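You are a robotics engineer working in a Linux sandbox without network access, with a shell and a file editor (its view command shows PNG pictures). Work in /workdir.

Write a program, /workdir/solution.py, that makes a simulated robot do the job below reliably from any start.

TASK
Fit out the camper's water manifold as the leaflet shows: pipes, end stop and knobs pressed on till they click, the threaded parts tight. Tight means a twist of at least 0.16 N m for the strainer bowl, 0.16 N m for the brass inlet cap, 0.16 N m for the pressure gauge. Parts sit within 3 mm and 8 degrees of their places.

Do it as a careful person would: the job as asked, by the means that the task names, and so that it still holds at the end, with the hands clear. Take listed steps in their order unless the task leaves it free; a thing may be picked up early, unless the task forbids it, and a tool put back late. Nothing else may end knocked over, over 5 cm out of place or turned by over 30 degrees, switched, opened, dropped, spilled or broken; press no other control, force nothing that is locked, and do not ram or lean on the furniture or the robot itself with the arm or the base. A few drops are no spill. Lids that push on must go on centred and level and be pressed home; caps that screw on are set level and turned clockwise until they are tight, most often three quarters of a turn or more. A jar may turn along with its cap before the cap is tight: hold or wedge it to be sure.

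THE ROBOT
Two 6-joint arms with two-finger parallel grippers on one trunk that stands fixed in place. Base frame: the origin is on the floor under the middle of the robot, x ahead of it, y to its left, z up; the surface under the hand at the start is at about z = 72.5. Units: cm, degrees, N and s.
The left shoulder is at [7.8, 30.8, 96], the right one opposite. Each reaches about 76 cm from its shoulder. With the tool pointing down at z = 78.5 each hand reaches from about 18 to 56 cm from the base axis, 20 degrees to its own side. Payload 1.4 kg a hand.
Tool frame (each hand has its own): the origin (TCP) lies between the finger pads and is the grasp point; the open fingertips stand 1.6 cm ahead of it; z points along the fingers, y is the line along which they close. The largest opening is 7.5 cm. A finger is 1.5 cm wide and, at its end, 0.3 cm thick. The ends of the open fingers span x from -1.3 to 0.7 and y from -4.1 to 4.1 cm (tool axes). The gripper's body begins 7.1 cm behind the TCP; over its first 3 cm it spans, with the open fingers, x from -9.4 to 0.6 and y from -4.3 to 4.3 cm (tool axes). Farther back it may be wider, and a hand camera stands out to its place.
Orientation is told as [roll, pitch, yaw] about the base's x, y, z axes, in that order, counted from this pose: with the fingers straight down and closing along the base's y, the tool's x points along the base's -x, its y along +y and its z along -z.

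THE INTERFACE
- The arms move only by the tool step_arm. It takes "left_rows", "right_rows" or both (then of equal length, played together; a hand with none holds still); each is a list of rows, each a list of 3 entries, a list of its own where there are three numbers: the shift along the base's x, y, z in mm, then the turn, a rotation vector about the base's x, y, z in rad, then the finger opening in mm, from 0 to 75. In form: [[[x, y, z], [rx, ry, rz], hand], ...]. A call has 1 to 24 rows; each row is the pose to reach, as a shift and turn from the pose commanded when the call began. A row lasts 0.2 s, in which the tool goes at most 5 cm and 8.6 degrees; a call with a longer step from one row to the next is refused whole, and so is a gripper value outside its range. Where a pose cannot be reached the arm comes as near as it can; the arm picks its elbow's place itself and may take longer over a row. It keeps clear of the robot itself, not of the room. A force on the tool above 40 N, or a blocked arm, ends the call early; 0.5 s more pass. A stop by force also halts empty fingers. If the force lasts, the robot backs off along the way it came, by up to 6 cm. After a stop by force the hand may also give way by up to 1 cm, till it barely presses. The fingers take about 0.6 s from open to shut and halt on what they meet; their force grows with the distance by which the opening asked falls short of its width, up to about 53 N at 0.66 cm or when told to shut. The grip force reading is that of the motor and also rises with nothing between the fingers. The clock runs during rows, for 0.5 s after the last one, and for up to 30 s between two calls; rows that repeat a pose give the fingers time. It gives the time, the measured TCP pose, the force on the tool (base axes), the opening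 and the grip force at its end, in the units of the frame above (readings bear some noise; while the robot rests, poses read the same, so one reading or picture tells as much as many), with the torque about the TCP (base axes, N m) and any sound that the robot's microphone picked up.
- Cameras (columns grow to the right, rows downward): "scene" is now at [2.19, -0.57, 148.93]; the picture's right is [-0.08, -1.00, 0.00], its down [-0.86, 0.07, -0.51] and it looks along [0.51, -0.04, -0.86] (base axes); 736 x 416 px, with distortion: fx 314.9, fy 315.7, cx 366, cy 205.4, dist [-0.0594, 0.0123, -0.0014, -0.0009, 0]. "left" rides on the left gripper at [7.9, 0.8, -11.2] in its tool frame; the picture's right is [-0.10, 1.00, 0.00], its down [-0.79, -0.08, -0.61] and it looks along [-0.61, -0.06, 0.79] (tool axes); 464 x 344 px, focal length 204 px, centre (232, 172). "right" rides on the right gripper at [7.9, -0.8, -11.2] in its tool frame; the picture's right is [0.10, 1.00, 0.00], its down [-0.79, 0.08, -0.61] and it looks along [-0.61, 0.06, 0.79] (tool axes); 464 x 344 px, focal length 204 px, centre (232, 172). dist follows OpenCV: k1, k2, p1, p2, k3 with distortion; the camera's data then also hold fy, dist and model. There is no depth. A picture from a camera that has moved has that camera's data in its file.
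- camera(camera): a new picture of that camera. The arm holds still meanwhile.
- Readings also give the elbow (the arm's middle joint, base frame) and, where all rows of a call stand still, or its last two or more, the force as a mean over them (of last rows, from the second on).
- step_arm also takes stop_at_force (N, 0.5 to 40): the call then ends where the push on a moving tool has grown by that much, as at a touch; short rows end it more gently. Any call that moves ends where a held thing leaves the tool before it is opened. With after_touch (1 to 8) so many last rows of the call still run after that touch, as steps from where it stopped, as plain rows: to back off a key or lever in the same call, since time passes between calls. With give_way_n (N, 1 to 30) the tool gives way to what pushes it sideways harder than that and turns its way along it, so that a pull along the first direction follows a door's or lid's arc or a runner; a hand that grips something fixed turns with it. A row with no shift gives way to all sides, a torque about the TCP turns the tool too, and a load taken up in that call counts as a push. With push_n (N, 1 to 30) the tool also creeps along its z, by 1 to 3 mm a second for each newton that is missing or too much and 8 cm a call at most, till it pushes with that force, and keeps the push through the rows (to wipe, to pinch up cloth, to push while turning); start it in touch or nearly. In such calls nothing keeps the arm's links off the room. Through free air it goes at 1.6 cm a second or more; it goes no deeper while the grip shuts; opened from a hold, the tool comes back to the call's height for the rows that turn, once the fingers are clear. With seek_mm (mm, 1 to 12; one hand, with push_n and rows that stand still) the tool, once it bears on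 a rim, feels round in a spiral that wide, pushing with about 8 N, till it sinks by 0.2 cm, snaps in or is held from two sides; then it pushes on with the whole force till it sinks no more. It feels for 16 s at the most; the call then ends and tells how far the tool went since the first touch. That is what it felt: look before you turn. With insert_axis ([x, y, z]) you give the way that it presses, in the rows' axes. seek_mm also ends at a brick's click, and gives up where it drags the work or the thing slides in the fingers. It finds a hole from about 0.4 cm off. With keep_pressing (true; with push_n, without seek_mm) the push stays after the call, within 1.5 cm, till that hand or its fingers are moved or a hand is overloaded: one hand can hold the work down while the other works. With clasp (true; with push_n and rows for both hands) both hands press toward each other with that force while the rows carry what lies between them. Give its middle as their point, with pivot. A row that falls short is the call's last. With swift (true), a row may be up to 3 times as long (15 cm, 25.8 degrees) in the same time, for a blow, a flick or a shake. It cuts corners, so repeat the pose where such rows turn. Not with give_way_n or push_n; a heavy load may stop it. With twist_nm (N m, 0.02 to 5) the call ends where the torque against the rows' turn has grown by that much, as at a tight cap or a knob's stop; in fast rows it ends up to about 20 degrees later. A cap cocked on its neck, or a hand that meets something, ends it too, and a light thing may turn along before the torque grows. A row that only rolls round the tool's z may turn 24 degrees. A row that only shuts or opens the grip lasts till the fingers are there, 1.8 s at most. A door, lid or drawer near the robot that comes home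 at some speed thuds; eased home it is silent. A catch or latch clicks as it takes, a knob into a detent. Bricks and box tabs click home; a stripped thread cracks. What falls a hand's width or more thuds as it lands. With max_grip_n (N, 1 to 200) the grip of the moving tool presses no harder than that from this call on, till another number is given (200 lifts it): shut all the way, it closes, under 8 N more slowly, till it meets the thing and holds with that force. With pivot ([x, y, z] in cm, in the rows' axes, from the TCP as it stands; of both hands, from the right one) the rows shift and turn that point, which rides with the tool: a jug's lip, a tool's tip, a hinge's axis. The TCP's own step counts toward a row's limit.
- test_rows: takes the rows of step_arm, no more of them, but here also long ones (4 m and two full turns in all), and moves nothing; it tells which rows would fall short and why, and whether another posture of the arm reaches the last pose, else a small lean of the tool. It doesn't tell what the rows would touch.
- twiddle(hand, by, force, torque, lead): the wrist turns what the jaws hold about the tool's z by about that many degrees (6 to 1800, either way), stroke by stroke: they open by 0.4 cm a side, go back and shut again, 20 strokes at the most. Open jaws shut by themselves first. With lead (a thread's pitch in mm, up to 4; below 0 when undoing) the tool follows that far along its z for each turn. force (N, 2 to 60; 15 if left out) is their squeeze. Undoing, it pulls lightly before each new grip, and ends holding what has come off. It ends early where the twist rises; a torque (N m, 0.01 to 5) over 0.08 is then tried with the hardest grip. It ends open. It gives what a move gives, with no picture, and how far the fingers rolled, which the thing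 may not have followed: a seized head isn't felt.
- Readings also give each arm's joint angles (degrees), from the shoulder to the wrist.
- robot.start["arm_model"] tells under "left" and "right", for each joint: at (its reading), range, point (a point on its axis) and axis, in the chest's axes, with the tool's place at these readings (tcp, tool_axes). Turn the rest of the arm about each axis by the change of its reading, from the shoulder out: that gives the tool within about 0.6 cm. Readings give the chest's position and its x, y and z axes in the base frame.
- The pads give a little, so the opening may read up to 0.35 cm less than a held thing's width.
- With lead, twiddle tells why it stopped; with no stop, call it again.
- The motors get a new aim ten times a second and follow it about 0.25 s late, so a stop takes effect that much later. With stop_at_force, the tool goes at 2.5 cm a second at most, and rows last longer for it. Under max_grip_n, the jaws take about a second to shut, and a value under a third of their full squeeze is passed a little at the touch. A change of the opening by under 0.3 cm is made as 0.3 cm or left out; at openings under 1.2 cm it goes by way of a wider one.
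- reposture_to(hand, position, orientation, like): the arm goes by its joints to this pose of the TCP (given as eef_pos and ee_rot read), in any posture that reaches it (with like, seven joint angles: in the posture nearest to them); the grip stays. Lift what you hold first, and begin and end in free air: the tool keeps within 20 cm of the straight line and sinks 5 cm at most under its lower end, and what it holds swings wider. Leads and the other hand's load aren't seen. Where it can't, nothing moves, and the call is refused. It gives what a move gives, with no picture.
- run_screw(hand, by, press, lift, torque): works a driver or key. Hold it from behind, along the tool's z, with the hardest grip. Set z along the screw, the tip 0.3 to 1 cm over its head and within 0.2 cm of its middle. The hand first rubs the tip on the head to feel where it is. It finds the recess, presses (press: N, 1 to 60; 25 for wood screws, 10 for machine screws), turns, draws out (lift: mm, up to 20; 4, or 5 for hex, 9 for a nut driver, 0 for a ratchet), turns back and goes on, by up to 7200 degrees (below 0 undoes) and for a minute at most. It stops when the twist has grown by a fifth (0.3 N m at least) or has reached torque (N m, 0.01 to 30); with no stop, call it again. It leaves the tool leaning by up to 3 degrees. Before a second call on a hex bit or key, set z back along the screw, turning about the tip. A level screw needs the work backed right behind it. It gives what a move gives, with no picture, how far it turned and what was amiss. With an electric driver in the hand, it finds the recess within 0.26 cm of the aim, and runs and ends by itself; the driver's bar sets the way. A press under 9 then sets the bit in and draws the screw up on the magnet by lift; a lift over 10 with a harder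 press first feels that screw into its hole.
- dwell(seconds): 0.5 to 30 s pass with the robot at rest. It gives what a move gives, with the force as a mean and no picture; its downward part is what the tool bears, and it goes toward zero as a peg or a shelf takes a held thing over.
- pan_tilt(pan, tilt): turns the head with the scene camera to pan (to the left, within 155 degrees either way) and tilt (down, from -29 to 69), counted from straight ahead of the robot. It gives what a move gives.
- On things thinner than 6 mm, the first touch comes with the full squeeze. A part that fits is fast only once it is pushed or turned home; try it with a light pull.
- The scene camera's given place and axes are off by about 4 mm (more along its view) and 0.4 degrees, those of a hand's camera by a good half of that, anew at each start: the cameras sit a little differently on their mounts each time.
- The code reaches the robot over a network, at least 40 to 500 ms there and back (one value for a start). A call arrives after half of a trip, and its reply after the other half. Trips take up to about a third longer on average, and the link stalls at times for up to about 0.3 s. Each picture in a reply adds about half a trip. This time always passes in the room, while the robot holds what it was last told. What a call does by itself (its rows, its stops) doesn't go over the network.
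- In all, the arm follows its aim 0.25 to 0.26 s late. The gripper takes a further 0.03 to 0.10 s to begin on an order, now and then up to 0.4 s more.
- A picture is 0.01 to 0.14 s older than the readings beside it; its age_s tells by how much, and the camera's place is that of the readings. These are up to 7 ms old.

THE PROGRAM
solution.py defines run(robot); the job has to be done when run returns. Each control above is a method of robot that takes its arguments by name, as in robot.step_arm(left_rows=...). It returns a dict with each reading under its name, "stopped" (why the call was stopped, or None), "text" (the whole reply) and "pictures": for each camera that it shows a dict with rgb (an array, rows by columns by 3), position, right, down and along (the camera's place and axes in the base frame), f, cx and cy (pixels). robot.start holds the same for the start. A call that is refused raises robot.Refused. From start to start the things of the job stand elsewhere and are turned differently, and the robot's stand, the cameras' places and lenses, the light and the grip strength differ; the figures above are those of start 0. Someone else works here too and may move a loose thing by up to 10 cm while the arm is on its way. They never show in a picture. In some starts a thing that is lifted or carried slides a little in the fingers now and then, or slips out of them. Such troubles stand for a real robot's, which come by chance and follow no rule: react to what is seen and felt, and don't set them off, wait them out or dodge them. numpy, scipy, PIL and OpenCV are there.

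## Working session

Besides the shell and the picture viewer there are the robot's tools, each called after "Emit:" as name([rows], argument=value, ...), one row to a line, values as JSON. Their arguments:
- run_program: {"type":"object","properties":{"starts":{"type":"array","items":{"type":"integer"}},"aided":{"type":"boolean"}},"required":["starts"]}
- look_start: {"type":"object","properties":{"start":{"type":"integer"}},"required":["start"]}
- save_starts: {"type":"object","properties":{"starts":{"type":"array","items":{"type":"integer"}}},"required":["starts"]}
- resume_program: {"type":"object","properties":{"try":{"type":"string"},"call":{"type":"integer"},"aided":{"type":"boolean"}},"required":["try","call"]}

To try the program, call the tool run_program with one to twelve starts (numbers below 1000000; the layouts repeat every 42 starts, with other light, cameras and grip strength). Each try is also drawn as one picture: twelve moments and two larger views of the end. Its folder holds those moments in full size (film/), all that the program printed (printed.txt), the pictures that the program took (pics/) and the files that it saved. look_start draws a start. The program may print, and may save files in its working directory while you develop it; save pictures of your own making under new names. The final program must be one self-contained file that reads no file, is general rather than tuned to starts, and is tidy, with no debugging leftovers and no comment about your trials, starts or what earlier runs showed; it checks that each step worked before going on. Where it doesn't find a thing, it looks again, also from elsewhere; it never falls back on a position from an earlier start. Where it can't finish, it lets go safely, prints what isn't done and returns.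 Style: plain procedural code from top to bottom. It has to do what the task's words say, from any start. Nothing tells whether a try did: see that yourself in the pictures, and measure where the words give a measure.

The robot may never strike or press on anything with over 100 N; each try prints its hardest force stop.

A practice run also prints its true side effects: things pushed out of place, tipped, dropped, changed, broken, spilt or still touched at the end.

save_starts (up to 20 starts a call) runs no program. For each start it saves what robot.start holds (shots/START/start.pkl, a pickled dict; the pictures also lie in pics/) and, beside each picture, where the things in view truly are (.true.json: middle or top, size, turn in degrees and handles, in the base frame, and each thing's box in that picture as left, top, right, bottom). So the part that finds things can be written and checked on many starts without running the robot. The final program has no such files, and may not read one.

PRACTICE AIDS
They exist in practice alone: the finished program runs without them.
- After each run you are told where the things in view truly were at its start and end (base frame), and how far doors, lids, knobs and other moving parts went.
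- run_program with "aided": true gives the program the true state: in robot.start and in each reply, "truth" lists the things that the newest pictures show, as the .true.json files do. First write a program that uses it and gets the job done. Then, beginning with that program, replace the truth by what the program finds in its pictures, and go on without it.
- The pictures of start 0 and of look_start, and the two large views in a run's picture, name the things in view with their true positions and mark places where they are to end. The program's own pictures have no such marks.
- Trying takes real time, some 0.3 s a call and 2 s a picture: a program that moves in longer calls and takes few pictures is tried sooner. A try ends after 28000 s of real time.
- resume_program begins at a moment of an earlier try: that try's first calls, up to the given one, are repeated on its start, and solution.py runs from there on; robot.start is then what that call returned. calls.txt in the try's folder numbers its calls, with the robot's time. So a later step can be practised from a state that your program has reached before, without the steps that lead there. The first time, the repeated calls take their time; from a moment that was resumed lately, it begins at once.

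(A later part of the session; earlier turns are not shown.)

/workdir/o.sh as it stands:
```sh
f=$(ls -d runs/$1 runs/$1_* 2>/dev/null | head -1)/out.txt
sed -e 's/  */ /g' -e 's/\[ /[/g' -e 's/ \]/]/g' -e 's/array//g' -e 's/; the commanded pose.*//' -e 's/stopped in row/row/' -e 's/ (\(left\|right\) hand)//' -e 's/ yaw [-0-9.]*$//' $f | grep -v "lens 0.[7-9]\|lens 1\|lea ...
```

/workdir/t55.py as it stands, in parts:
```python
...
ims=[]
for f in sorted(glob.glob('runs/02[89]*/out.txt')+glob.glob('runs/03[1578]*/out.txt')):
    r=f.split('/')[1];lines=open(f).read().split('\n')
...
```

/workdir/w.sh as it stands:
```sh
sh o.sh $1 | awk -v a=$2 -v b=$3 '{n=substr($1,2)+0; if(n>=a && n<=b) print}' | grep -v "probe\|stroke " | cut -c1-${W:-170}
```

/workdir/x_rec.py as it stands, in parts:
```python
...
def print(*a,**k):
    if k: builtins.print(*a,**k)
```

```bash
cd /workdir && cat src/f_plan.py src/h_run.py src/dev.py; cat bx.sh; cat x_drop.py
```

```text
# ---------------------------------------------------------------- choosing grips

def grips_of(kind):
    """Ways to hold a part, as rows of its foot and axis in the tool's axes, a cost and the width between the jaws.

    Those across the axis suit the seat. Those askew or from end to end only serve to move the part on the table.
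    """
    rows, length, diameter = [], length_of(kind), 2 * radius_of(kind)
    for skew, step in ((0, 4), (-0.25, 12), (0.25, 12), (-0.5, 12), (0.5, 12)):
        for lean in DEG * np.arange(0, 360, step):
            axis = turn([0, lean, 0]) @ turn([skew, 0, 0]) @ -UP
            rows += [[*(pad - KINDS[kind].grip * axis), *axis, cost + 7 * abs(skew), diameter + abs(skew)]
                     for pad, cost in zip(PADS, np.array([0, 0.25, 0.9, 2.3]) * (1 + 2 * axis[0] ** 2))]
    for axis in unit(np.array([[x, y, z] for x in (-0.3, 0, 0.3) for y in (-1, 1) for z in (-0.3, 0, 0.3)])):
        width = extent(kind, axis[1]) + extent(kind, -axis[1])
        rows += [[*(pad - length / 2 * axis), *axis, cost + 20 * (1 - abs(axis[1])), width]
                 for pad, cost in zip(PADS, (2, 2.3, 2.9)) if width < 5.8]
    return np.array(rows)


def opening_for(grips):
    return np.minimum(np.round(2 * grips[..., 7] + 3.2) / 2, 7.5)


def frame_on(axis, side):
    """Axes whose z is the given one, and whose y is as near to side as can be."""
    across = unit(np.cross(side + np.array([1e-5, 1e-4, 0]), axis))
    return np.stack([across, np.cross(axis, across), axis], -1)


def stances(job, arm, part, foot, axis, grips, step=4, slant=0.62):
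    """The tool poses that hold a part at foot and axis, for each grip and each turn about that axis, with costs.

    The cost is infinite where the arm can't get there, the open hand meets something or the jaws slant too much.
    """
    spins = frame_on(axis, np.cross(UP, axis)) @ turn(np.outer(DEG * np.arange(0, 360, step), UP))
    axes = spins @ frame_on(grips[:, 3:6], np.eye(3)[1]).mT[:, None]
    tcps = foot - (axes @ grips[:, None, :3, None])[..., 0]
    costs, openings = np.full(tcps.shape[:2], np.inf), opening_for(grips)
    which = (np.abs(axes[..., 2, 1]) < slant) & (axes[..., 2, 2] < -0.3)
    if which.any():
        q, lifted = [joints_for(arm, tcps[which] + height * UP, axes[which]) for height in (0, 3)]
        room = np.minimum(q - JOINT_LOW, JOINT_HIGH - q).min(1) / DEG
        spare = np.minimum(reach_to_spare(arm, q), reach_to_spare(arm, lifted))
        costs[which] = np.where((room > 6) & (spare > 0.45), np.maximum(2 - room / 10, 0) ** 2, np.inf)
        costs[which] += np.maximum(3.6 - spare, 0) ** 2 / 2 + q[:, 4:] ** 2 @ [0.6, 0.25] + norm(q - arm["aim"]) / 10
    costs += 12 * axes[..., 2, 1] ** 2 + 2.5 * (axes[..., 2, 0] + 0.1) ** 2
    for tcp, failed in job["failed"]:
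        costs += 6 * np.exp(-(norm(tcps - tcp) / 4) ** 2 - 4 * ((axes - failed) ** 2).sum((-2, -1)))
    for opening in np.unique(openings):
        which = np.isfinite(costs) & (openings == opening)[:, None]
        if which.any():
            balls = hand_balls(arm["hand"], opening)
            gaps, heights = clearance(job, balls, tcps[which], axes[which], part)
            sight = np.c_[np.linspace(PADS[0], arm["lens"], 6)[1:5], np.zeros(4)]
            hidden = np.clip(1.2 - clearance(job, sight, tcps[which], axes[which], part)[0].min(1), 0, 1.5)
            shut = heights + (np.abs(axes[..., 2, 1]) * (opening - grips[:, 7:]) / 2)[which][:, None]
            gap = np.minimum(gaps, np.where(balls[:, 3] < 1, 2 * shut, heights)).min(1)
            costs[which] += np.where(gap > 0.08, 5 * np.maximum(1.1 - gap, 0) ** 2, np.inf) + 2 * hidden ** 2
    return costs, tcps, axes


def seat_stances(job, arm, part, seat, grips):
    """The stances at a seat: an upright tool presses best, and a thread needs room for a first turn."""
    kind = KINDS[part["kind"]]
    costs, tcps, axes = stances(job, arm, part, seat_place(job, seat, kind.home), UP, grips)
    costs[np.abs(grips[:, 4]) > 0.2] = np.inf
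    if kind.joint == "thread":
        costs = np.maximum(costs, np.roll(costs, 5, axis=1))
    return costs + (14 if kind.joint == "click" else 6) * (1 + axes[..., 2, 2]), tcps, axes


def best_stance(costs, tcps, axes):
    best = np.unravel_index(costs.argmin(), costs.shape)
    if np.isinf(costs[best]):
        raise Setback("the hand has no room or no reach with this grip")
    return costs[best], tcps[best], axes[best]


def resting_places(job, part):
    """Poses on free spots of the table in which a part can be set down: foot, axis and a cost."""
    places = MAP[::2, ::2].reshape(-1, 3)
    free = clearance(job, np.array([[0, 0, 1.0, 4.0]]), places, np.tile(np.eye(3), (len(places), 1, 1)), part)[0][:, 0]
    free = np.minimum(free + 4, ndimage.distance_transform_edt(np.pad(job["table"], 1))[1:-1:2, 1:-1:2].ravel() / 2 - 2)
    worth = np.minimum(free, 7) - 0.04 * norm(places - [42, 0, TABLE]) - 9 * (places[:, 0] > job["origin"][0] + 3)
    kind, found = part["kind"], []
    tilts = [tilt for tilt in KINDS[kind].tilts if tilt < 180]
    for _ in range(8):
        best = np.where(free > radius_of(kind) + 2, worth, -99).argmax()
        if worth[best] > -5:
            worth[norm(places - places[best]) < 8] = -99
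            for axis in resting_axes(tilts, 30):
                tippy = KINDS[kind].shape[0][2] < 0.8 if axis[2] > 0.9 else abs(axis[2]) < 0.1
                found.append((resting_foot(kind, places[best], axis), axis, 0.5 * max(7 - free[best], 0) + 3 * tippy))
    if not found:
        raise Setback(f"the table has no free spot for the {kind}")
    return found


def plan(job, parts, seat, aside=False):
    """Chooses a part, an arm and a grip, and where to set the part down if that grip won't take it to the seat.

    Arm and grip are None for a part that can't be gripped where it lies.
    """
    arms, grips = list(job["arms"].values()), grips_of(seat[0])
    at_seat = np.array([seat_stances(job, arm, parts[0], seat, grips)[0].min(1) for arm in arms])
    poses = [(part, part["foot"], part["axis"]) for part in parts]
    poses += [(part, foot + axis * length_of(seat[0]), -axis) for part, foot, axis in poses
              if seat[0] in REVERSIBLE and axis[2] < 0.5]
    at_rest = grips[:, 6] + [[stances(job, arm, *pose, grips)[0].min(1) for arm in arms] for pose in poses]
    choice = np.minimum(at_rest + at_seat, at_rest + at_seat.min() + REGRIP + 2).min((1, 2)).argmin()
    part, part["foot"], part["axis"] = poses[choice]
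    at_rest, onward, places = at_rest[choice], (at_seat + (np.inf if aside else 0))[None], [None]
    if at_rest.min() > 25:
        return part, None, None, None
    if (at_rest + onward).min() > at_rest.min() + at_seat.min() + REGRIP + 1:
        places += resting_places(job, part)
        there = np.array([[stances(job, arm, part, foot, axis, grips, 15, 0.17)[0].min(1) + cost / 2 for arm in arms]
                          for foot, axis, cost in places[1:]])
        by_table = there + np.inf
        for _ in range(4):
            in_hand = np.minimum(at_seat, by_table.min(0)) + grips[:, 6]
            by_table = there + REGRIP + (there + in_hand).min((1, 2), keepdims=True)
        onward = np.concatenate([onward, by_table])
    total = at_rest + onward
    if np.isinf(total.min()):
        raise Setback(f"no grip takes the {seat[0]} from where it lies to its seat")
    place, hand, grip = np.unravel_index(total.argmin(), total.shape)
    trace('PLAN', seat, arms[hand]['hand'], 'phi', round(np.arctan2(-grips[grip, 3], -grips[grip, 5]) / DEG), 'y', grips[grip, 4], 'pad', grips[grip, 6], 'pick', at_rest[hand, grip], 'total', total.min(), 'from', part['foot'][:2], 'to', places[place] and places[place][:2])  # dev
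    return part, arms[hand], grips[grip], places[place]


def plan_drag(job, part):
    """The level way that takes a part nearer and into the open, and the arm and tool axes that can draw it there."""
    yaws = DEG * np.arange(0, 360, 10)
    ways, body = -turn(np.outer(yaws, UP))[:, :, 0], load_balls(part["kind"], part["foot"], part["axis"])
    gaps = np.array([clearance(job, body, share * DRAG * ways, turn(0 * ways), part)[0].min(1)
                     for share in (0.3, 0.6, 1)])
    far = norm(middle_of(part) + DRAG * ways - [40, np.clip(part["foot"][1], -25, 25), TABLE])
    gains, choices = np.minimum(gaps, 2).sum(0) + 9 * np.minimum(gaps, 0).sum(0) - far, []
    for hand, arm in job["arms"].items():
        for tilt, roll in DEG * np.mgrid[0:65:7, -90:91:45].reshape(2, -1).T:
            axes, faults = tool_axes(yaws, tilt) @ turn(UP * roll), 0
            for share in (0, 0.5, 1):
                tcps = behind(part, ways) + share * DRAG * ways - axes @ TIP
                gap = np.minimum(*clearance(job, hand_balls(hand, 0), tcps + 0.4 * UP, axes, part)).min(1)
                miss = norm(true_pose(arm, joints_for(arm, tcps, axes))[0] - tcps)
                faults = np.maximum(faults, miss + np.maximum(0.6 - gap, 0))
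            choices += zip(gains - 10 * faults - 2 * tilt - abs(roll) / 2, faults, ways, [arm] * len(ways), axes)
    _, fault, *best = max(choices, key=lambda choice: choice[0])
    trace('DRAG', fault, best[0], best[1]['hand'], best[2][:, 2], best[2][:, 1])  # dev
    if fault > 1:
        raise Setback(f"no hand gets at the {part['kind']}")
    return best


def plan_strokes(job, part, seat):
    """The arm and grip that can turn a seated part farthest in one stroke, and that stroke's tool axes."""
    grips = grips_of(part["kind"])
    grips, best = grips[(grips[:, 5] < -0.55) & (np.abs(grips[:, 4]) < 0.1)], (0, None, None, None)
    for arm in job["arms"].values():
        costs, _, axes = stances(job, arm, part, seat_place(job, seat, KINDS[part["kind"]].home), UP, grips)
        costs, axes = np.roll(costs, 45, axis=1), np.roll(axes, 45, axis=1)
        for count in range(5, 41, 2):
            worst = ndimage.maximum_filter1d(np.minimum(costs, 1e6), count, axis=1) + grips[:, 6:7]
            worth = count * np.exp(-0.13 * worst - 1.5 * (1 + grips[:, 5:6]) - 0.2 * arm["parked"])
            grip, middle = np.unravel_index(worth.argmax(), worth.shape)
            if worth.max() > best[0]:
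                stroke = axes[grip].take(middle + count // 2 - np.arange(count), axis=0, mode="wrap")
                best = worth.max(), arm, grips[grip], stroke
    if not best[0]:
        raise Setback(f"there is no room to turn the {part['kind']}")
    trace('STROKES', best[1]['hand'], 'phi', round(np.arctan2(-best[2][3], -best[2][5]) / DEG), 'pad', best[2][6], 'arc', 4 * len(best[3]) - 4, best[0])  # dev
    return best[1:]


# ---------------------------------------------------------------- the job

def free_hands(job):
    """Leaves what a hand still holds on its seat or on the table, and lifts the empty hands."""
    for arm in job["arms"].values():
        if arm["held"] and "seat" in arm["held"]:
            let_go(job, arm)
        elif arm["held"] and still_holds(job, arm):
            put_aside(job, arm)
        else:
            arm["held"] = None
            if not arm["opening"]:
                set_fingers(job, arm, max(job["reply"][arm["hand"] + "_width"] + 1.7, 3))
            if pose_now(job, arm)[0][2] < TABLE + 10:
                rise(job, arm, 4)


def part_on(job, seat):
    return next((part for part in job["parts"] if part.get("seat") == seat), None)


def left_to_do(job):
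    done = [part["seat"] for part in job["parts"] if part["done"]]
    return [seat for step in STEPS for seat in step if seat not in done]


def clear_the_way(job):
    """Moves those parts into the open that would be out of reach behind the parts fitted before them."""
    fitted = []
    for step in [[seat for seat in step if not part_on(job, seat)] for step in STEPS]:
        for seat in {seat[0]: seat for seat in step}.values():
            for part in loose_parts(job, seat[0]) if fitted else ():
                now, later = [min(stances(state, arm, part, part["foot"], part["axis"], grips_of(seat[0]))[0].min()
                                  for arm in job["arms"].values())
                              for state in (job, dict(job, parts=job["parts"] + fitted))]
                if later > now + 3:
                    fetch(job, seat, aside=part)
        fitted += [{"kind": seat[0], "foot": seat_place(job, seat, KINDS[seat[0]].home), "axis": UP, "state": "seated"}
                   for seat in step]


def fit_out(job, seat):
    if not part_on(job, seat):
        set_on(job, fetch(job, seat), seat)
    part = part_on(job, seat)
    if KINDS[seat[0]].joint == "thread":
        screw_tight(job, part)
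    elif not part["done"]:
        press_again(job, part)
    if not part["done"]:
        raise Setback(f"the {seat[0]} does not sit right")


def run(robot):
    job = {"robot": robot, "reply": robot.start, "arms": {hand: new_arm(robot.start, hand) for hand in SIDE},
           "origin": TABLE * UP, "axes": np.eye(3), "drift": 0, "parts": [], "clutter": NO_DRUMS, "clicks": 0,
           "range": 53, "trying": [], "failed": []}
    setbacks = []
    while left_to_do(job) and setbacks.count(left_to_do(job)[0]) < 8:
        try:
            free_hands(job)
            survey(job)
            for arm in job["arms"].values():
                if not arm["calibrated"]:
                    job["drift"] = 0
                    calibrate(job, arm)
            clear_the_way(job)
            for seat in left_to_do(job):
                fit_out(job, seat)
                if ONLY and len(left_to_do(job)) <= 13 - ONLY: return  # dev
        except (Setback, robot.Refused) as setback:
            print(f"Looking things over again, since {setback}.")
            trace('SETBACK', setback)  # dev
            job["failed"], job["trying"] = job["failed"] + job["trying"], []
            setbacks += left_to_do(job)[:1]
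    try:
        free_hands(job)
        for arm in job["arms"].values():
            park(job, arm)
    except (Setback, robot.Refused) as setback:
        print(f"The hands are not clear, since {setback}.")
    for seat in left_to_do(job):
        print(f"Not done: the {seat[0]}.")


import pickle, copy, time
np.set_printoptions(precision=2,suppress=True,linewidth=200)
LOG=[];NCALL=[0];TRUTH=[[]]
def trace(*a):
    with open('out.txt','a') as f: print(f'[{NCALL[0]}]',*[round(float(x),2) if isinstance(x,(float,np.floating)) else x for x in a],file=f)
def trace_move(arm,r,options):
    NCALL[0]+=1;TRUTH[0]=r.get('truth',[])
    extra=[l for l in r['text'].split('\n') if l and not l.startswith(('left','right','chest','head','time','stops so far'))]
    h=arm['hand']
    with open('moves.pkl','ab') as f: pickle.dump(dict(n=NCALL[0],hand=h,aim=arm['aim'],opt=options,r={k:v for k,v in r.items()}),f)
    extra=[l.replace('; the commanded pose is now the measured one',' C=M') for l in extra]
    if extra or r['stopped'] or set(options)-{'max_grip_n','twist_nm'}: trace('   >>',options,extra,r[h+'_eef_pos'],'F',r[h+'_contact_force'],'M',r[h+'_moment'],'w',r[h+'_width'],r[h+'_grasp_force'])
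def trace_picture(job,cam,r):
    NCALL[0]+=1;TRUTH[0]=r.get('truth',[])
    with open('log.pkl','ab') as f: pickle.dump(dict(n=NCALL[0],cam=cam,pic=r['pictures'][cam],truth=r.get('truth'),job={k:v for k,v in job.items() if k!='robot'}),f)
def truth_near(p):
    T=[t for t in TRUTH[0] if t['size'][0]<5]
    return min(T,key=lambda t:np.linalg.norm(np.array(t['centre'])-p)) if T else None
def tr(job,tag,part,foot,axis,*more):
    c=foot+axis*length_of(part['kind'])/2;t=truth_near(c)
    trace(tag,part['kind'],'ax',(axis[:2]/DEG).round(1) if axis[2]>.9 else axis,*more,*(['| err',(10*(c-t['centre'])).round(1),'tilt',t['tilt'],t['foot_top_z'][0],'yaw',t['yaw']] if t else []))
SH=[0,0,25];FOUND=[];ONLY=0
cat src/a_head.py src/dev.py $(ls src/[b-z]_*.py) $1 > solution.py

TN={'blue pipe':'blue pipe','red pipe':'red pipe','end stop':'end stop','blue knob':'blue valve knob','red knob':'red valve knob','screen':'strainer screen','bowl':'strainer bowl','cap':'brass inlet cap','gauge':'pressure gauge'}
def run(robot):
    job = {"robot": robot, "reply": robot.start, "arms": {hand: new_arm(robot.start, hand) for hand in SIDE},
           "origin": TABLE * UP, "axes": np.eye(3), "drift": 0, "parts": [], "clutter": np.zeros((0, 15)), "clicks": 0,
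           "trying": [], "failed": []}
    rng=np.random.default_rng(int(abs(robot.start['left_eef_pos'][0])*100))
    survey(job)
    for arm in job['arms'].values():
        job['drift']=0;calibrate(job,arm)
    for seat in [STEPS[4][1],STEPS[4][0],STEPS[3][0],STEPS[2][0],STEPS[1][0],STEPS[1][2],STEPS[0][1+2*rng.integers(2)]]:
        try:
            part,arm,grip,place=plan(job,[p for p in loose_parts(job,seat[0]) if 'dropped' not in p],seat)
            axes=approach(job,arm,part,grip)
            if axes is None: continue
            pick_up(job,arm,part,grip,axes)
            spots=resting_places(job,part)
            spot=min(spots,key=lambda s:s[2]+0.1*abs(norm((s[0]-shoulder(arm['hand']))*LEVEL)-42))[0]
            tilt=rng.choice([45,80,115,125]) if seat[0] in('gauge','screen') else rng.choice([80,115,125,130])
            axes=tool_axes(bearing(arm['hand'],spot),tilt*DEG)
            arm['play']=np.zeros(15)
            travel(job,arm,spot*LEVEL+UP*(TABLE+12),tool_axes(bearing(arm['hand'],spot),0.2))
            # roll sideways instead of pitching: keeps the hand low
            side=rng.choice([-1,1]);ang=min(tilt,80)*DEG
            a0=true_pose(arm,arm['aim'])[1]
            axes=tool_axes(bearing(arm['hand'],spot),0.9)@turn([0,0,side*min(tilt,105)*DEG]) if tilt>100 else a0@turn([side*ang*0.9,0,0])
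            travel(job,arm,spot*LEVEL+UP*(TABLE+rng.uniform(5,9)),axes,1.5)
            set_fingers(job,arm,7.5);arm['held']=None;part.update(state='loose',dropped=1,foot=spot*LEVEL+UP*TABLE,axis=UP)
            rise(job,arm,5);park(job,arm)
            job['tag']=seat[0]
            robot.pan_tilt(pan=0,tilt=58);take_picture(job,'scene')
            T=[t for t in TRUTH[0] if t['name']==TN[seat[0]] and all(norm(middle_of(p)-t['centre'])>2 for p in job['parts'] if p is not part)]
            if not T: trace('GONE',seat[0]);job['tag']=None;continue
            t=min(T,key=lambda t:norm(spot-t['centre']));c=np.array(t['centre'])
            trace('DROPPED',seat[0],tilt,c-spot,t['tilt'],t['foot_top_z'])
            part['foot']=c-UP*length_of(seat[0])/2
            if t['tilt']>5:
                for yaw in rng.uniform(-15,15)+np.array([-60,0,60]):
                    axes=tool_axes(bearing(arm['hand'],c),rng.uniform(0,30)*DEG)@turn([0,0,yaw*DEG])
                    travel(job,arm,c+UP*4.5,axes);play(job,arm,shaken([arm['aim']]*12,np.linspace(2.6,.6,12)));look(job,arm)
            job['tag']=None
        except (Setback,robot.Refused) as s:
            trace('SETBACK',s);job['tag']=None
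            for arm in job['arms'].values():
                if arm['held']: arm['held']['state']='loose';arm['held']=None;set_fingers(job,arm,7)
                rise(job,arm,4)
```

```bash
cd /workdir && grep -n "^def \|^Fit" src/b_kin.py src/c_vis.py src/d_find.py && python - <<'E'
import re
s=open('src/c_vis.py').read()+open('src/d_find.py').read()
for n in ('fit_part','explains_more','sight_part'):
    m=re.search(r'^def '+n+r'\(.*?(?=^def |\Z)',s,re.S|re.M);print(m.group(0))
E
cat ed.py; cat t52.py
```

```text
src/b_kin.py:3:def shoulder(hand):
src/b_kin.py:7:def bearing(hand, point):
src/b_kin.py:11:def tool_axes(yaw, tilt):
src/b_kin.py:16:def links(hand, q):
src/b_kin.py:25:def forward(hand, q):
src/b_kin.py:30:def inverse(hand, tcp, axes, least_bend=0):
src/b_kin.py:46:def read_pose(reply, hand):
src/b_kin.py:51:def new_arm(start, hand):
src/b_kin.py:65:def shortening(q):
src/b_kin.py:70:def deviations(hand, q, errors):
src/b_kin.py:84:def true_pose(arm, q, errors=None):
src/b_kin.py:92:def joints_for(arm, tcp, axes):
src/b_kin.py:103:def reach_to_spare(arm, q):
src/b_kin.py:108:def joints_now(job, arm):
src/b_kin.py:112:def pose_now(job, arm):
src/b_kin.py:116:def leaning(hand, q, point, force):
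src/c_vis.py:6:Fit = namedtuple("Fit", "foot axis share worth pixels")
src/c_vis.py:9:def new_view(picture):
src/c_vis.py:23:def project(view, points):
src/c_vis.py:28:def rays(view, pixels):
src/c_vis.py:33:def on_level(view, pixels, height):
src/c_vis.py:39:def sample(image, pixels):
src/c_vis.py:44:def cast(view, pixels, drums, blocks):
src/c_vis.py:74:def outline(view, drums, spacing):
src/c_vis.py:101:def plate_outline(origin, axes):
src/c_vis.py:111:def image_normals(view, points, tangents):
src/c_vis.py:115:def visible_edges(view, rows, drums, blocks):
src/c_vis.py:129:def find_edges(view, points, normals, changes, reach):
src/c_vis.py:145:def pixel_rates(view, points, normals, pivot):
src/c_vis.py:152:def fit_motion(view, edges_at, pivot, freedom, reaches, start=None):
src/c_vis.py:174:def panel_edges(job, view):
src/c_vis.py:181:def fit_panel(job, view, freedom, reaches, start=None):
src/c_vis.py:186:def fit_part(job, view, part, foot, axis, freedom, reaches):
src/c_vis.py:211:def explains_more(view, kind, fit, former):
src/c_vis.py:217:def hand_view(job, arm, picture):
src/c_vis.py:238:def panel_motions(job, arm, q):
src/c_vis.py:249:def ring_marks(view, origin, axes, blur):
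src/c_vis.py:258:def rough_panel_motion(job, view):
src/c_vis.py:269:def locate_hand(job, arm, picture, roughly=False):
src/c_vis.py:292:def locate_lens(arm, picture, width):
src/d_find.py:3:def likeness(image, colour, shading=0.45):
src/d_find.py:10:def on_map(layer, places):
src/d_find.py:15:def bare(job, view, pixels, without=None):
src/d_find.py:24:def balance(view, pixels):
src/d_find.py:33:def best_placing(view, marks, xs, ys, yaws):
src/d_find.py:42:def find_panel(job, view):
src/d_find.py:63:def find_table(view):
src/d_find.py:71:def find_leaflet(job, view):
src/d_find.py:84:def floor_under(job, spot):
src/d_find.py:90:def ways_to_rest(job, kind, view, pixel, floor):
src/d_find.py:101:def match_parts(job, view, pixel, kinds, without=None):
src/d_find.py:136:def odd_cells(job, view):
src/d_find.py:143:def missing_kinds(job):
src/d_find.py:150:def find_parts(job, view):
src/d_find.py:169:def find_board(job, view):
src/d_find.py:185:def find_clutter(job, view):
src/d_find.py:192:def take_picture(job, camera):
src/d_find.py:198:def look(job, arm):
src/d_find.py:212:def sight_part(job, view, part):
def fit_part(job, view, part, foot, axis, freedom, reaches):
    """Refines a part's pose from this guess.

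    The part's seeming size says little about its distance, so an extra shift along the view is fitted and dropped.
    """
    others, blocks = surroundings(job, part)
    pivot = foot + axis * KINDS[part["kind"]].grip

    def pose_at(motion):
        return pivot + motion[:3] + turn(motion[3:]) @ (foot - pivot), turn(motion[3:]) @ axis

    def edges_at(motion):
        drums = part_drums(part["kind"], *pose_at(motion))
        if part["state"] == "held" and KINDS[part["kind"]].joint == "click":  # shaded plastic is of one tone
            drums[:, 8:14] = np.tile(drums[:, 8:11] + drums[:, 11:14], 2) / 2
        if part["state"] == "loose" and part["kind"] == "gauge" and unit(view["at"] - pivot)[2] > 0.55:
            drums[1, 11:14] = WOOD  # seen from above, its steel side mirrors the table
        return visible_edges(view, outline(view, drums, 1), np.vstack([drums, others]), blocks)

    along = np.r_[0.02 * (pivot - view["at"]), 0, 0, 0]
    amounts, _, share, pixels = fit_motion(view, edges_at, pivot, np.c_[freedom, along], reaches)
    worth = len(pixels) * (1 - 0.45 / share) * norm(pivot - view["at"]) / view["f"] if share else -9
    return Fit(*pose_at(freedom @ amounts[:-1]), share * min(len(pixels) / 25, 1), worth, pixels)



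def explains_more(view, kind, fit, former):
    """Whether a fit matches edges that lie clearly off the outline of a former one."""
    known = project(view, outline(view, part_drums(kind, former.foot, former.axis), 1)[:, :3])
    return np.sum(norm(fit.pixels[:, None] - known).min(1) > 2) >= 10



def sight_part(job, view, part):
    """Finds a loose part again in a hand's picture. Returns whether the looks so far leave no doubt how it rests.

    Its distance follows from the table's height and, in a flat view, from its seeming size.
    Where its colours don't stand out, as in front of the leaflet, more of its outline has to match.
    """
    ways = [part]
    for least in (0.2, 0.33):
        ways = match_parts(job, view, project(view, middle_of(ways[0])), [part["kind"]], part)
        if not ways or ways[0]["score"] < least:
            ways = [dict(part, score=0)]
            break
    line = unit(middle_of(ways[0]) - view["at"])
    depth = np.r_[line / max(-line[2], 0.3) * (0.1 if view["anchored"] else 0.2), 0, 0, 0]
    freedom = np.c_[np.diag([0.2, 0.2, 0.05, 0.02, 0.02, 0.2]), depth]
    ways = {tuple(way["axis"]): way for way in ways if way["score"] > ways[0]["score"] - 0.25}
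    fits = {axis: fit_part(job, view, part, way["foot"], way["axis"], freedom, (6, 5, 3, 2))
            for axis, way in ways.items()}
    part["votes"].append({axis: ways[axis]["score"] + 0.03 * fit.worth for axis, fit in fits.items()})
    tally = {axis: sum(votes.get(axis, min(votes.values()) - 0.1) for votes in part["votes"][-4:]) for axis in fits}
    best = max(tally, key=tally.get)
    (foot, axis, share), score = fits[best][:3], ways[best]["score"]
    if part["kind"] in REVERSIBLE and axis @ part["axis"] < -0.5:
        foot, axis = foot + axis * length_of(part["kind"]), -axis
    agreement = abs if part["kind"] in REVERSIBLE else float
    rivals = [votes for other, votes in tally.items() if agreement(axis @ other) < 0.8]
    tr(job, 'sight', part, foot, axis, ways[best]['score'], share, view['anchored'], 'margin', tally[best] - max(rivals, default=-9))  # dev
    if share < (0.25 if score else 0.42) and score < 0.5:
        raise Setback(f"the {part['kind']} is not where it was seen")
    part.update(foot=LEVEL * foot + UP * ways[best]["foot"], axis=axis, seen=(foot, depth))
    return all(votes < tally[best] - 0.14 for votes in rivals)



def sub(f,*pairs):
    f='/workdir/'+f;s=open(f).read()
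    for a,b in zip(pairs[::2],pairs[1::2]):
        assert s.count(a)==1,(f,s.count(a),a)
        s=s.replace(a,b)
    open(f,'w').write(s)
def fn(f,name,text):
    import re
    f='/workdir/'+f;s=open(f).read();i=s.index('def '+name+'(');m=re.search(r'\n\n\n(?=\S)|\n*\Z',s[i:])
    open(f,'w').write(s[:i]+(text.strip('\n')+'\n\n\n' if text else '')+s[i+m.end():])
from lab import *
import lab
VERB[0]=1;ims=[]
for a in sys.argv[1:]:
    r,n=a.split(':');L=load(r.replace('_','_start'));job,arm,v=view_of(L[int(n)]);p=arm['held'];tcp,ax=v['tool']
    f0,a0=p['gripped'];job=copy.deepcopy(L[int(n)]['job']);job2,arm2,_=view_of(L[int(n)]);sight_load(job2,arm2);f1,a1=arm2['held']['in hand']
    fr=np.kron(np.eye(2), ax) @ np.diag([0.2, 0.07, 0.2, 0.01, 0.05, 0.01]);u=fit_part(job2,v,arm2['held'],tcp+ax@f0,ax@a0,fr,(6,3,2));print('unmoved',u.share,u.worth,u.axis)
    c=tcp+ax@(f0+a0*length_of(p['kind'])/2)
    ims.append(np.hstack([zoom(v,c,5,400),marked(job2,v,arm2['held'],u.foot,u.axis,5,400),marked(job2,v,arm2['held'],tcp+ax@f1,ax@a1,5,400)]))
cv2.imwrite('tmp/a.png',np.vstack(ims))
```

```bash
cd /workdir && export OMP_NUM_THREADS=1 && sh w.sh 038_start1023 268 305; python t52.py 038_1023:284
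```

```text
[269] SITS red knob ax [1.4 0.6] 0.68 [-0.79 0.83 0.74] | err [1.8 3.4 0.5] tilt 0 77.3
[269] PLAN ('blue knob', -3.8, 0.8) left phi 8 y 0.0 pad 0.0 pick 0.13 total 0.39 from [44.13 35.25] to None
[272] sight blue knob ax [0.3 -0.3] 0.77 0.97 False margin 0.32 | err [3.9 4.8 0.2] tilt 0 72.5
[276] low blue knob ax [-0.2 -0.6] 0.89 by [0.12 0.02 0.69] 0.0 | err [4. 4.7 0.9] tilt 0 72.5
[282] load blue knob ax [0.3 -0.4] 0.55 slid [0.12 -0.03 -0.32] | err [2.8 3.2 0.9] tilt 0 79.7
[284] load blue knob ax [-0.32 0.44 0.84] 0.52 slid [-11.35 1.03 -10.41] MULTI | err [5.5 0.6 10.5] tilt 0 78.7
[285] SETBACK the left arm did not get where it was sent
[288] settle [-19.69 16.26 -6.52] 1 -0.21
[289] settle [-21.06 10.95 -6.24] 1 -0.21
[290] settle [-12.18 7.14 -5.97] 1 -0.21
[291] load blue knob ax [2.4 -1.9] 0.68 slid [1.46 -0.98 11.94] MULTI | err [7. 3.5 -2.9] tilt 32 72.0
[296] PLAN ('blue knob', -3.8, 0.8) left phi 8 y 0.0 pad 0.0 pick 0.2 total 0.66 from [33.13 24.17] to None
[298] settle [22.39 -8.95 -16.34] 0.04 41.34
[299] settle [22.39 -8.85 -16.23] 1 41.34
[301] sight blue knob ax [0.3 0.3] 0.8 0.97 False margin 0.31 | err [5.8 4.7 0.4] tilt 0 72.5
[305] low blue knob ax [-0.4 0.3] 0.91 by [-0.08 -1.15 1.04] 0.0 | err [5.6 3.5 1.5] tilt 0 72.5
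load blue knob ax [ 0.2 -0.2] 0.29591836734693877 slid [ 0.06 -0.06  0.02]  | err [2.2 3.2 0.4] tilt 0 78.7 yaw -79.0
unmoved 0.29591836734693877 -1.037159940789786 [ 0. -0.  1.]
```

View /workdir/tmp/a.png

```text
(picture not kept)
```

```bash
cd /workdir && cat w.sh; for f in runs/0{28,29,31,35,37,38}_*/out.txt; do grep -H MULTI $f | sed 's/runs\///; s/\/out.txt//; s/_start/_/; s/  */ /g' ; done | cut -c1-170 | head -70
```

```text
sh o.sh $1 | awk -v a=$2 -v b=$3 '{n=substr($1,2)+0; if(n>=a && n<=b) print}' | grep -v "probe\|stroke " | cut -c1-${W:-170}
028_11:[402] load bowl ax [-3.4 0.6] 0.84 slid [-0.19 0.2 0.05] MULTI | err [-0. 3.1 0.7] tilt 3 78.8 yaw -155.0
028_16:[332] load blue knob ax [-0.1 0.2] 0.69 slid [-0.15 -0.03 0.22] MULTI | err [ 0.9 -10.3 0.6] tilt 1 79.6 yaw -21.0
028_19:[40] load end stop ax [-0.57 0.33 0.75] 0.52 slid [13.32 -0.36 10.97] MULTI | err [-13. -5.6 -3.3] tilt 74 72.5 yaw -1.0
028_33:[310] load blue knob ax [-0.5 0.3] 0.81 slid [-0.18 0.18 1.3 ] MULTI | err [-2.2 2.3 -0.7] tilt 1 79.1 yaw -146.0
028_33:[516] load gauge ax [-0.2 0. ] 0.62 slid [ 1.29 -0.11 0.05] MULTI | err [-1. 4.1 -0.6] tilt 1 79.2 yaw -143.0
029_62:[531] load gauge ax [0. 0.5] 0.6 slid [-0.42 0.05 -0.11] MULTI | err [-1.2 5.9 -2.1] tilt 1 79.8 yaw 143.0
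029_62:[533] load gauge ax [-0.1 0.1] 0.65 slid [-0.37 -0.02 0.42] MULTI | err [-0.4 6. -2.2] tilt 1 79.1 yaw 142.0
029_65:[506] load gauge ax [-0.7 -0.2] 0.64 slid [ 1.39 0.03 -0.63] MULTI | err [11.5 5. -0.9] tilt 2 79.8 yaw 159.0
029_71:[96] load blue pipe ax [-1.8 0.6] 0.82 slid [-3.53 -0.04 -0.75] MULTI | err [-3.2 1.3 7.9] tilt 0 79.2 yaw -55.0
029_71:[98] load blue pipe ax [ 2.8 -0.6] 0.78 slid [6.77 0.09 3.7 ] MULTI | err [-4.1 2.1 0.8] tilt 2 77.9 yaw -55.0
029_73:[366] load bowl ax [ 5.6 -0.2] 0.81 slid [ 1.27 -0.02 0.26] MULTI | err [-0.6 5.6 -1.3] tilt 0 83.2 yaw -74.0
029_73:[548] load gauge ax [-0. -0.6] 0.46 slid [-1.08 0.36 -2.15] MULTI | err [3. 4. 1.] tilt 2 78.4 yaw -103.0
031_35:[123] load blue pipe ax [ 0.7 -0.1] 0.85 slid [-3.29 0.12 -2.72] MULTI | err [-3.2 8.2 4.5] tilt 1 78.3 yaw -63.0
031_36:[258] load red knob ax [ 0.2 -0.3] 0.73 slid [0.18 0.14 0.81] MULTI | err [10.7 2.8 -0.8] tilt 1 78.9 yaw 32.0
031_43:[674] load cap ax [0.6 1.3] 0.64 slid [ 4.16 -0.01 4.44] MULTI | err [-0.1 -1.6 0.2] tilt 1 79.4 yaw -72.0
031_46:[386] load blue knob ax [ 0.7 -0.6] 0.73 slid [-0.46 0.37 0.23] MULTI | err [-0.9 -3.4 -0.4] tilt 1 78.9 yaw 25.0
031_46:[580] load gauge ax [1.3 1.5] 0.51 slid [ 0.33 0.28 -0.08] MULTI | err [-0.1 -0.8 -1.8] tilt 2 79.8 yaw -153.0
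031_75:[535] load gauge ax [-0.2 -0.2] 0.64 slid [-0.95 -0.1 1.17] MULTI | err [-0.4 0.9 -2. ] tilt 1 78.9 yaw -147.0
035_1010:[73] load blue pipe ax [ 3.4 -1.4] 1.0 slid [ 0.31 0.37 -6.85] MULTI | err [-3.9 -2.5 4.3] tilt 0 79.7 yaw -67.0
035_1012:[54] load end stop ax [-18.1 16.7] 0.58 slid [21.26 1.3 -4.47] MULTI | err [11. -4.2 13.2] tilt 1 78.9 yaw 159.0
035_1015:[60] load end stop ax [ 0.8 -0.8] 0.79 slid [ 1.19 -0.01 -1.05] MULTI | err [-7.4 -5.4 0. ] tilt 2 78.1 yaw 134.0
035_1034:[256] load blue knob ax [ 1.1 -1.2] 0.59 slid [-0.05 0.52 1.53] MULTI | err [ 7.1 -7. -1.8] tilt 2 79.0 yaw -65.0
035_437:[524] load gauge ax [-0.1 1.2] 0.55 slid [-16.4 0.98 17.04] MULTI | err [ 5.3 -6.6 -36.1] tilt 45 79.6 yaw -147.0
037_1011:[525] load gauge ax [-0.5 -0.86 0.09] 0.72 slid [-17.95 -0.19 -9.27] MULTI | err [11.9 7.6 8.8] tilt 48 72.2 yaw 78.0
037_1013:[196] load red pipe ax [-0.3 -0.2] 0.79 slid [4. 0.25 8.11] MULTI | err [ 4. 3.8 -0.7] tilt 1 78.8 yaw -70.0
037_1013:[498] load gauge ax [-3.2 -2.6] 0.63 slid [2.36 0.14 1. ] MULTI | err [ 3. 6.4 -1.4] tilt 4 78.8 yaw -41.0
037_1022:[506] load gauge ax [-0. -1. -0.09] 0.56 slid [-5.1 -0.5 7.79] MULTI | err [-1.3 -5.4 -5.7] tilt 96 71.8 yaw 172.0
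037_1025:[507] load gauge ax [0.7 0.4] 0.63 slid [ 3.53 0.66 -1.47] MULTI | err [ 7.2 -0.3 -2.6] tilt 1 79.0 yaw -41.0
037_437:[508] load gauge ax [1.5 2.2] 0.66 slid [ 4.11 0.46 -2.05] MULTI | err [ 1. 1. -0.4] tilt 3 79.0 yaw -41.0
038_1008:[35] load end stop ax [-0.86 0.5 0.15] 0.72 slid [-0.48 -0.24 -4.2 ] MULTI | err [-2.9 3.6 2.6] tilt 79 72.6 yaw 18.0
038_1008:[514] load gauge ax [0.6 1. ] 0.66 slid [ 2.9 0.01 -1.37] MULTI | err [-3.6 4.5 -1.2] tilt 1 79.8 yaw 23.0
038_1014:[35] load end stop ax [0. 0.99 0.13] 0.28 slid [1.78 0.28 8.11] MULTI | err [-0.2 1.3 -9.3] tilt 80 72.8 yaw -141.0
038_1014:[364] load bowl ax [-2.2 -0. ] 0.85 slid [-0.66 0.31 -0.2 ] MULTI | err [ 2.9 -3.4 0.5] tilt 2 78.6 yaw 36.0
038_1017:[131] load blue pipe ax [-2.6 0.7] 0.92 slid [-2.33 0.11 -2.31] MULTI | err [-5.2 11.5 3.4] tilt 1 78.7 yaw -63.0
038_1021:[397] load bowl ax [ 5. -0.] 0.64 slid [ 2.07 -0.52 2.7 ] MULTI | err [-0.3 4.9 -3.6] tilt 1 83.5 yaw -167.0
038_1021:[402] load bowl ax [-3.3 0.6] 0.7 slid [-3.07 -0.02 -0.7 ] MULTI | err [-0. 4.7 -1.5] tilt 2 78.7 yaw -167.0
038_1023:[284] load blue knob ax [-0.32 0.44 0.84] 0.52 slid [-11.35 1.03 -10.41] MULTI | err [ 5.5 0.6 10.5] tilt 0 78.7 yaw -79.0
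038_1023:[291] load blue knob ax [ 2.4 -1.9] 0.68 slid [ 1.46 -0.98 11.94] MULTI | err [ 7. 3.5 -2.9] tilt 32 72.0 yaw -35.0
038_1036:[379] load bowl ax [-1.1 0.6] 0.77 slid [-0.51 -0.12 -0.42] MULTI | err [0.4 5.1 0. ] tilt 1 78.6 yaw 110.0
```

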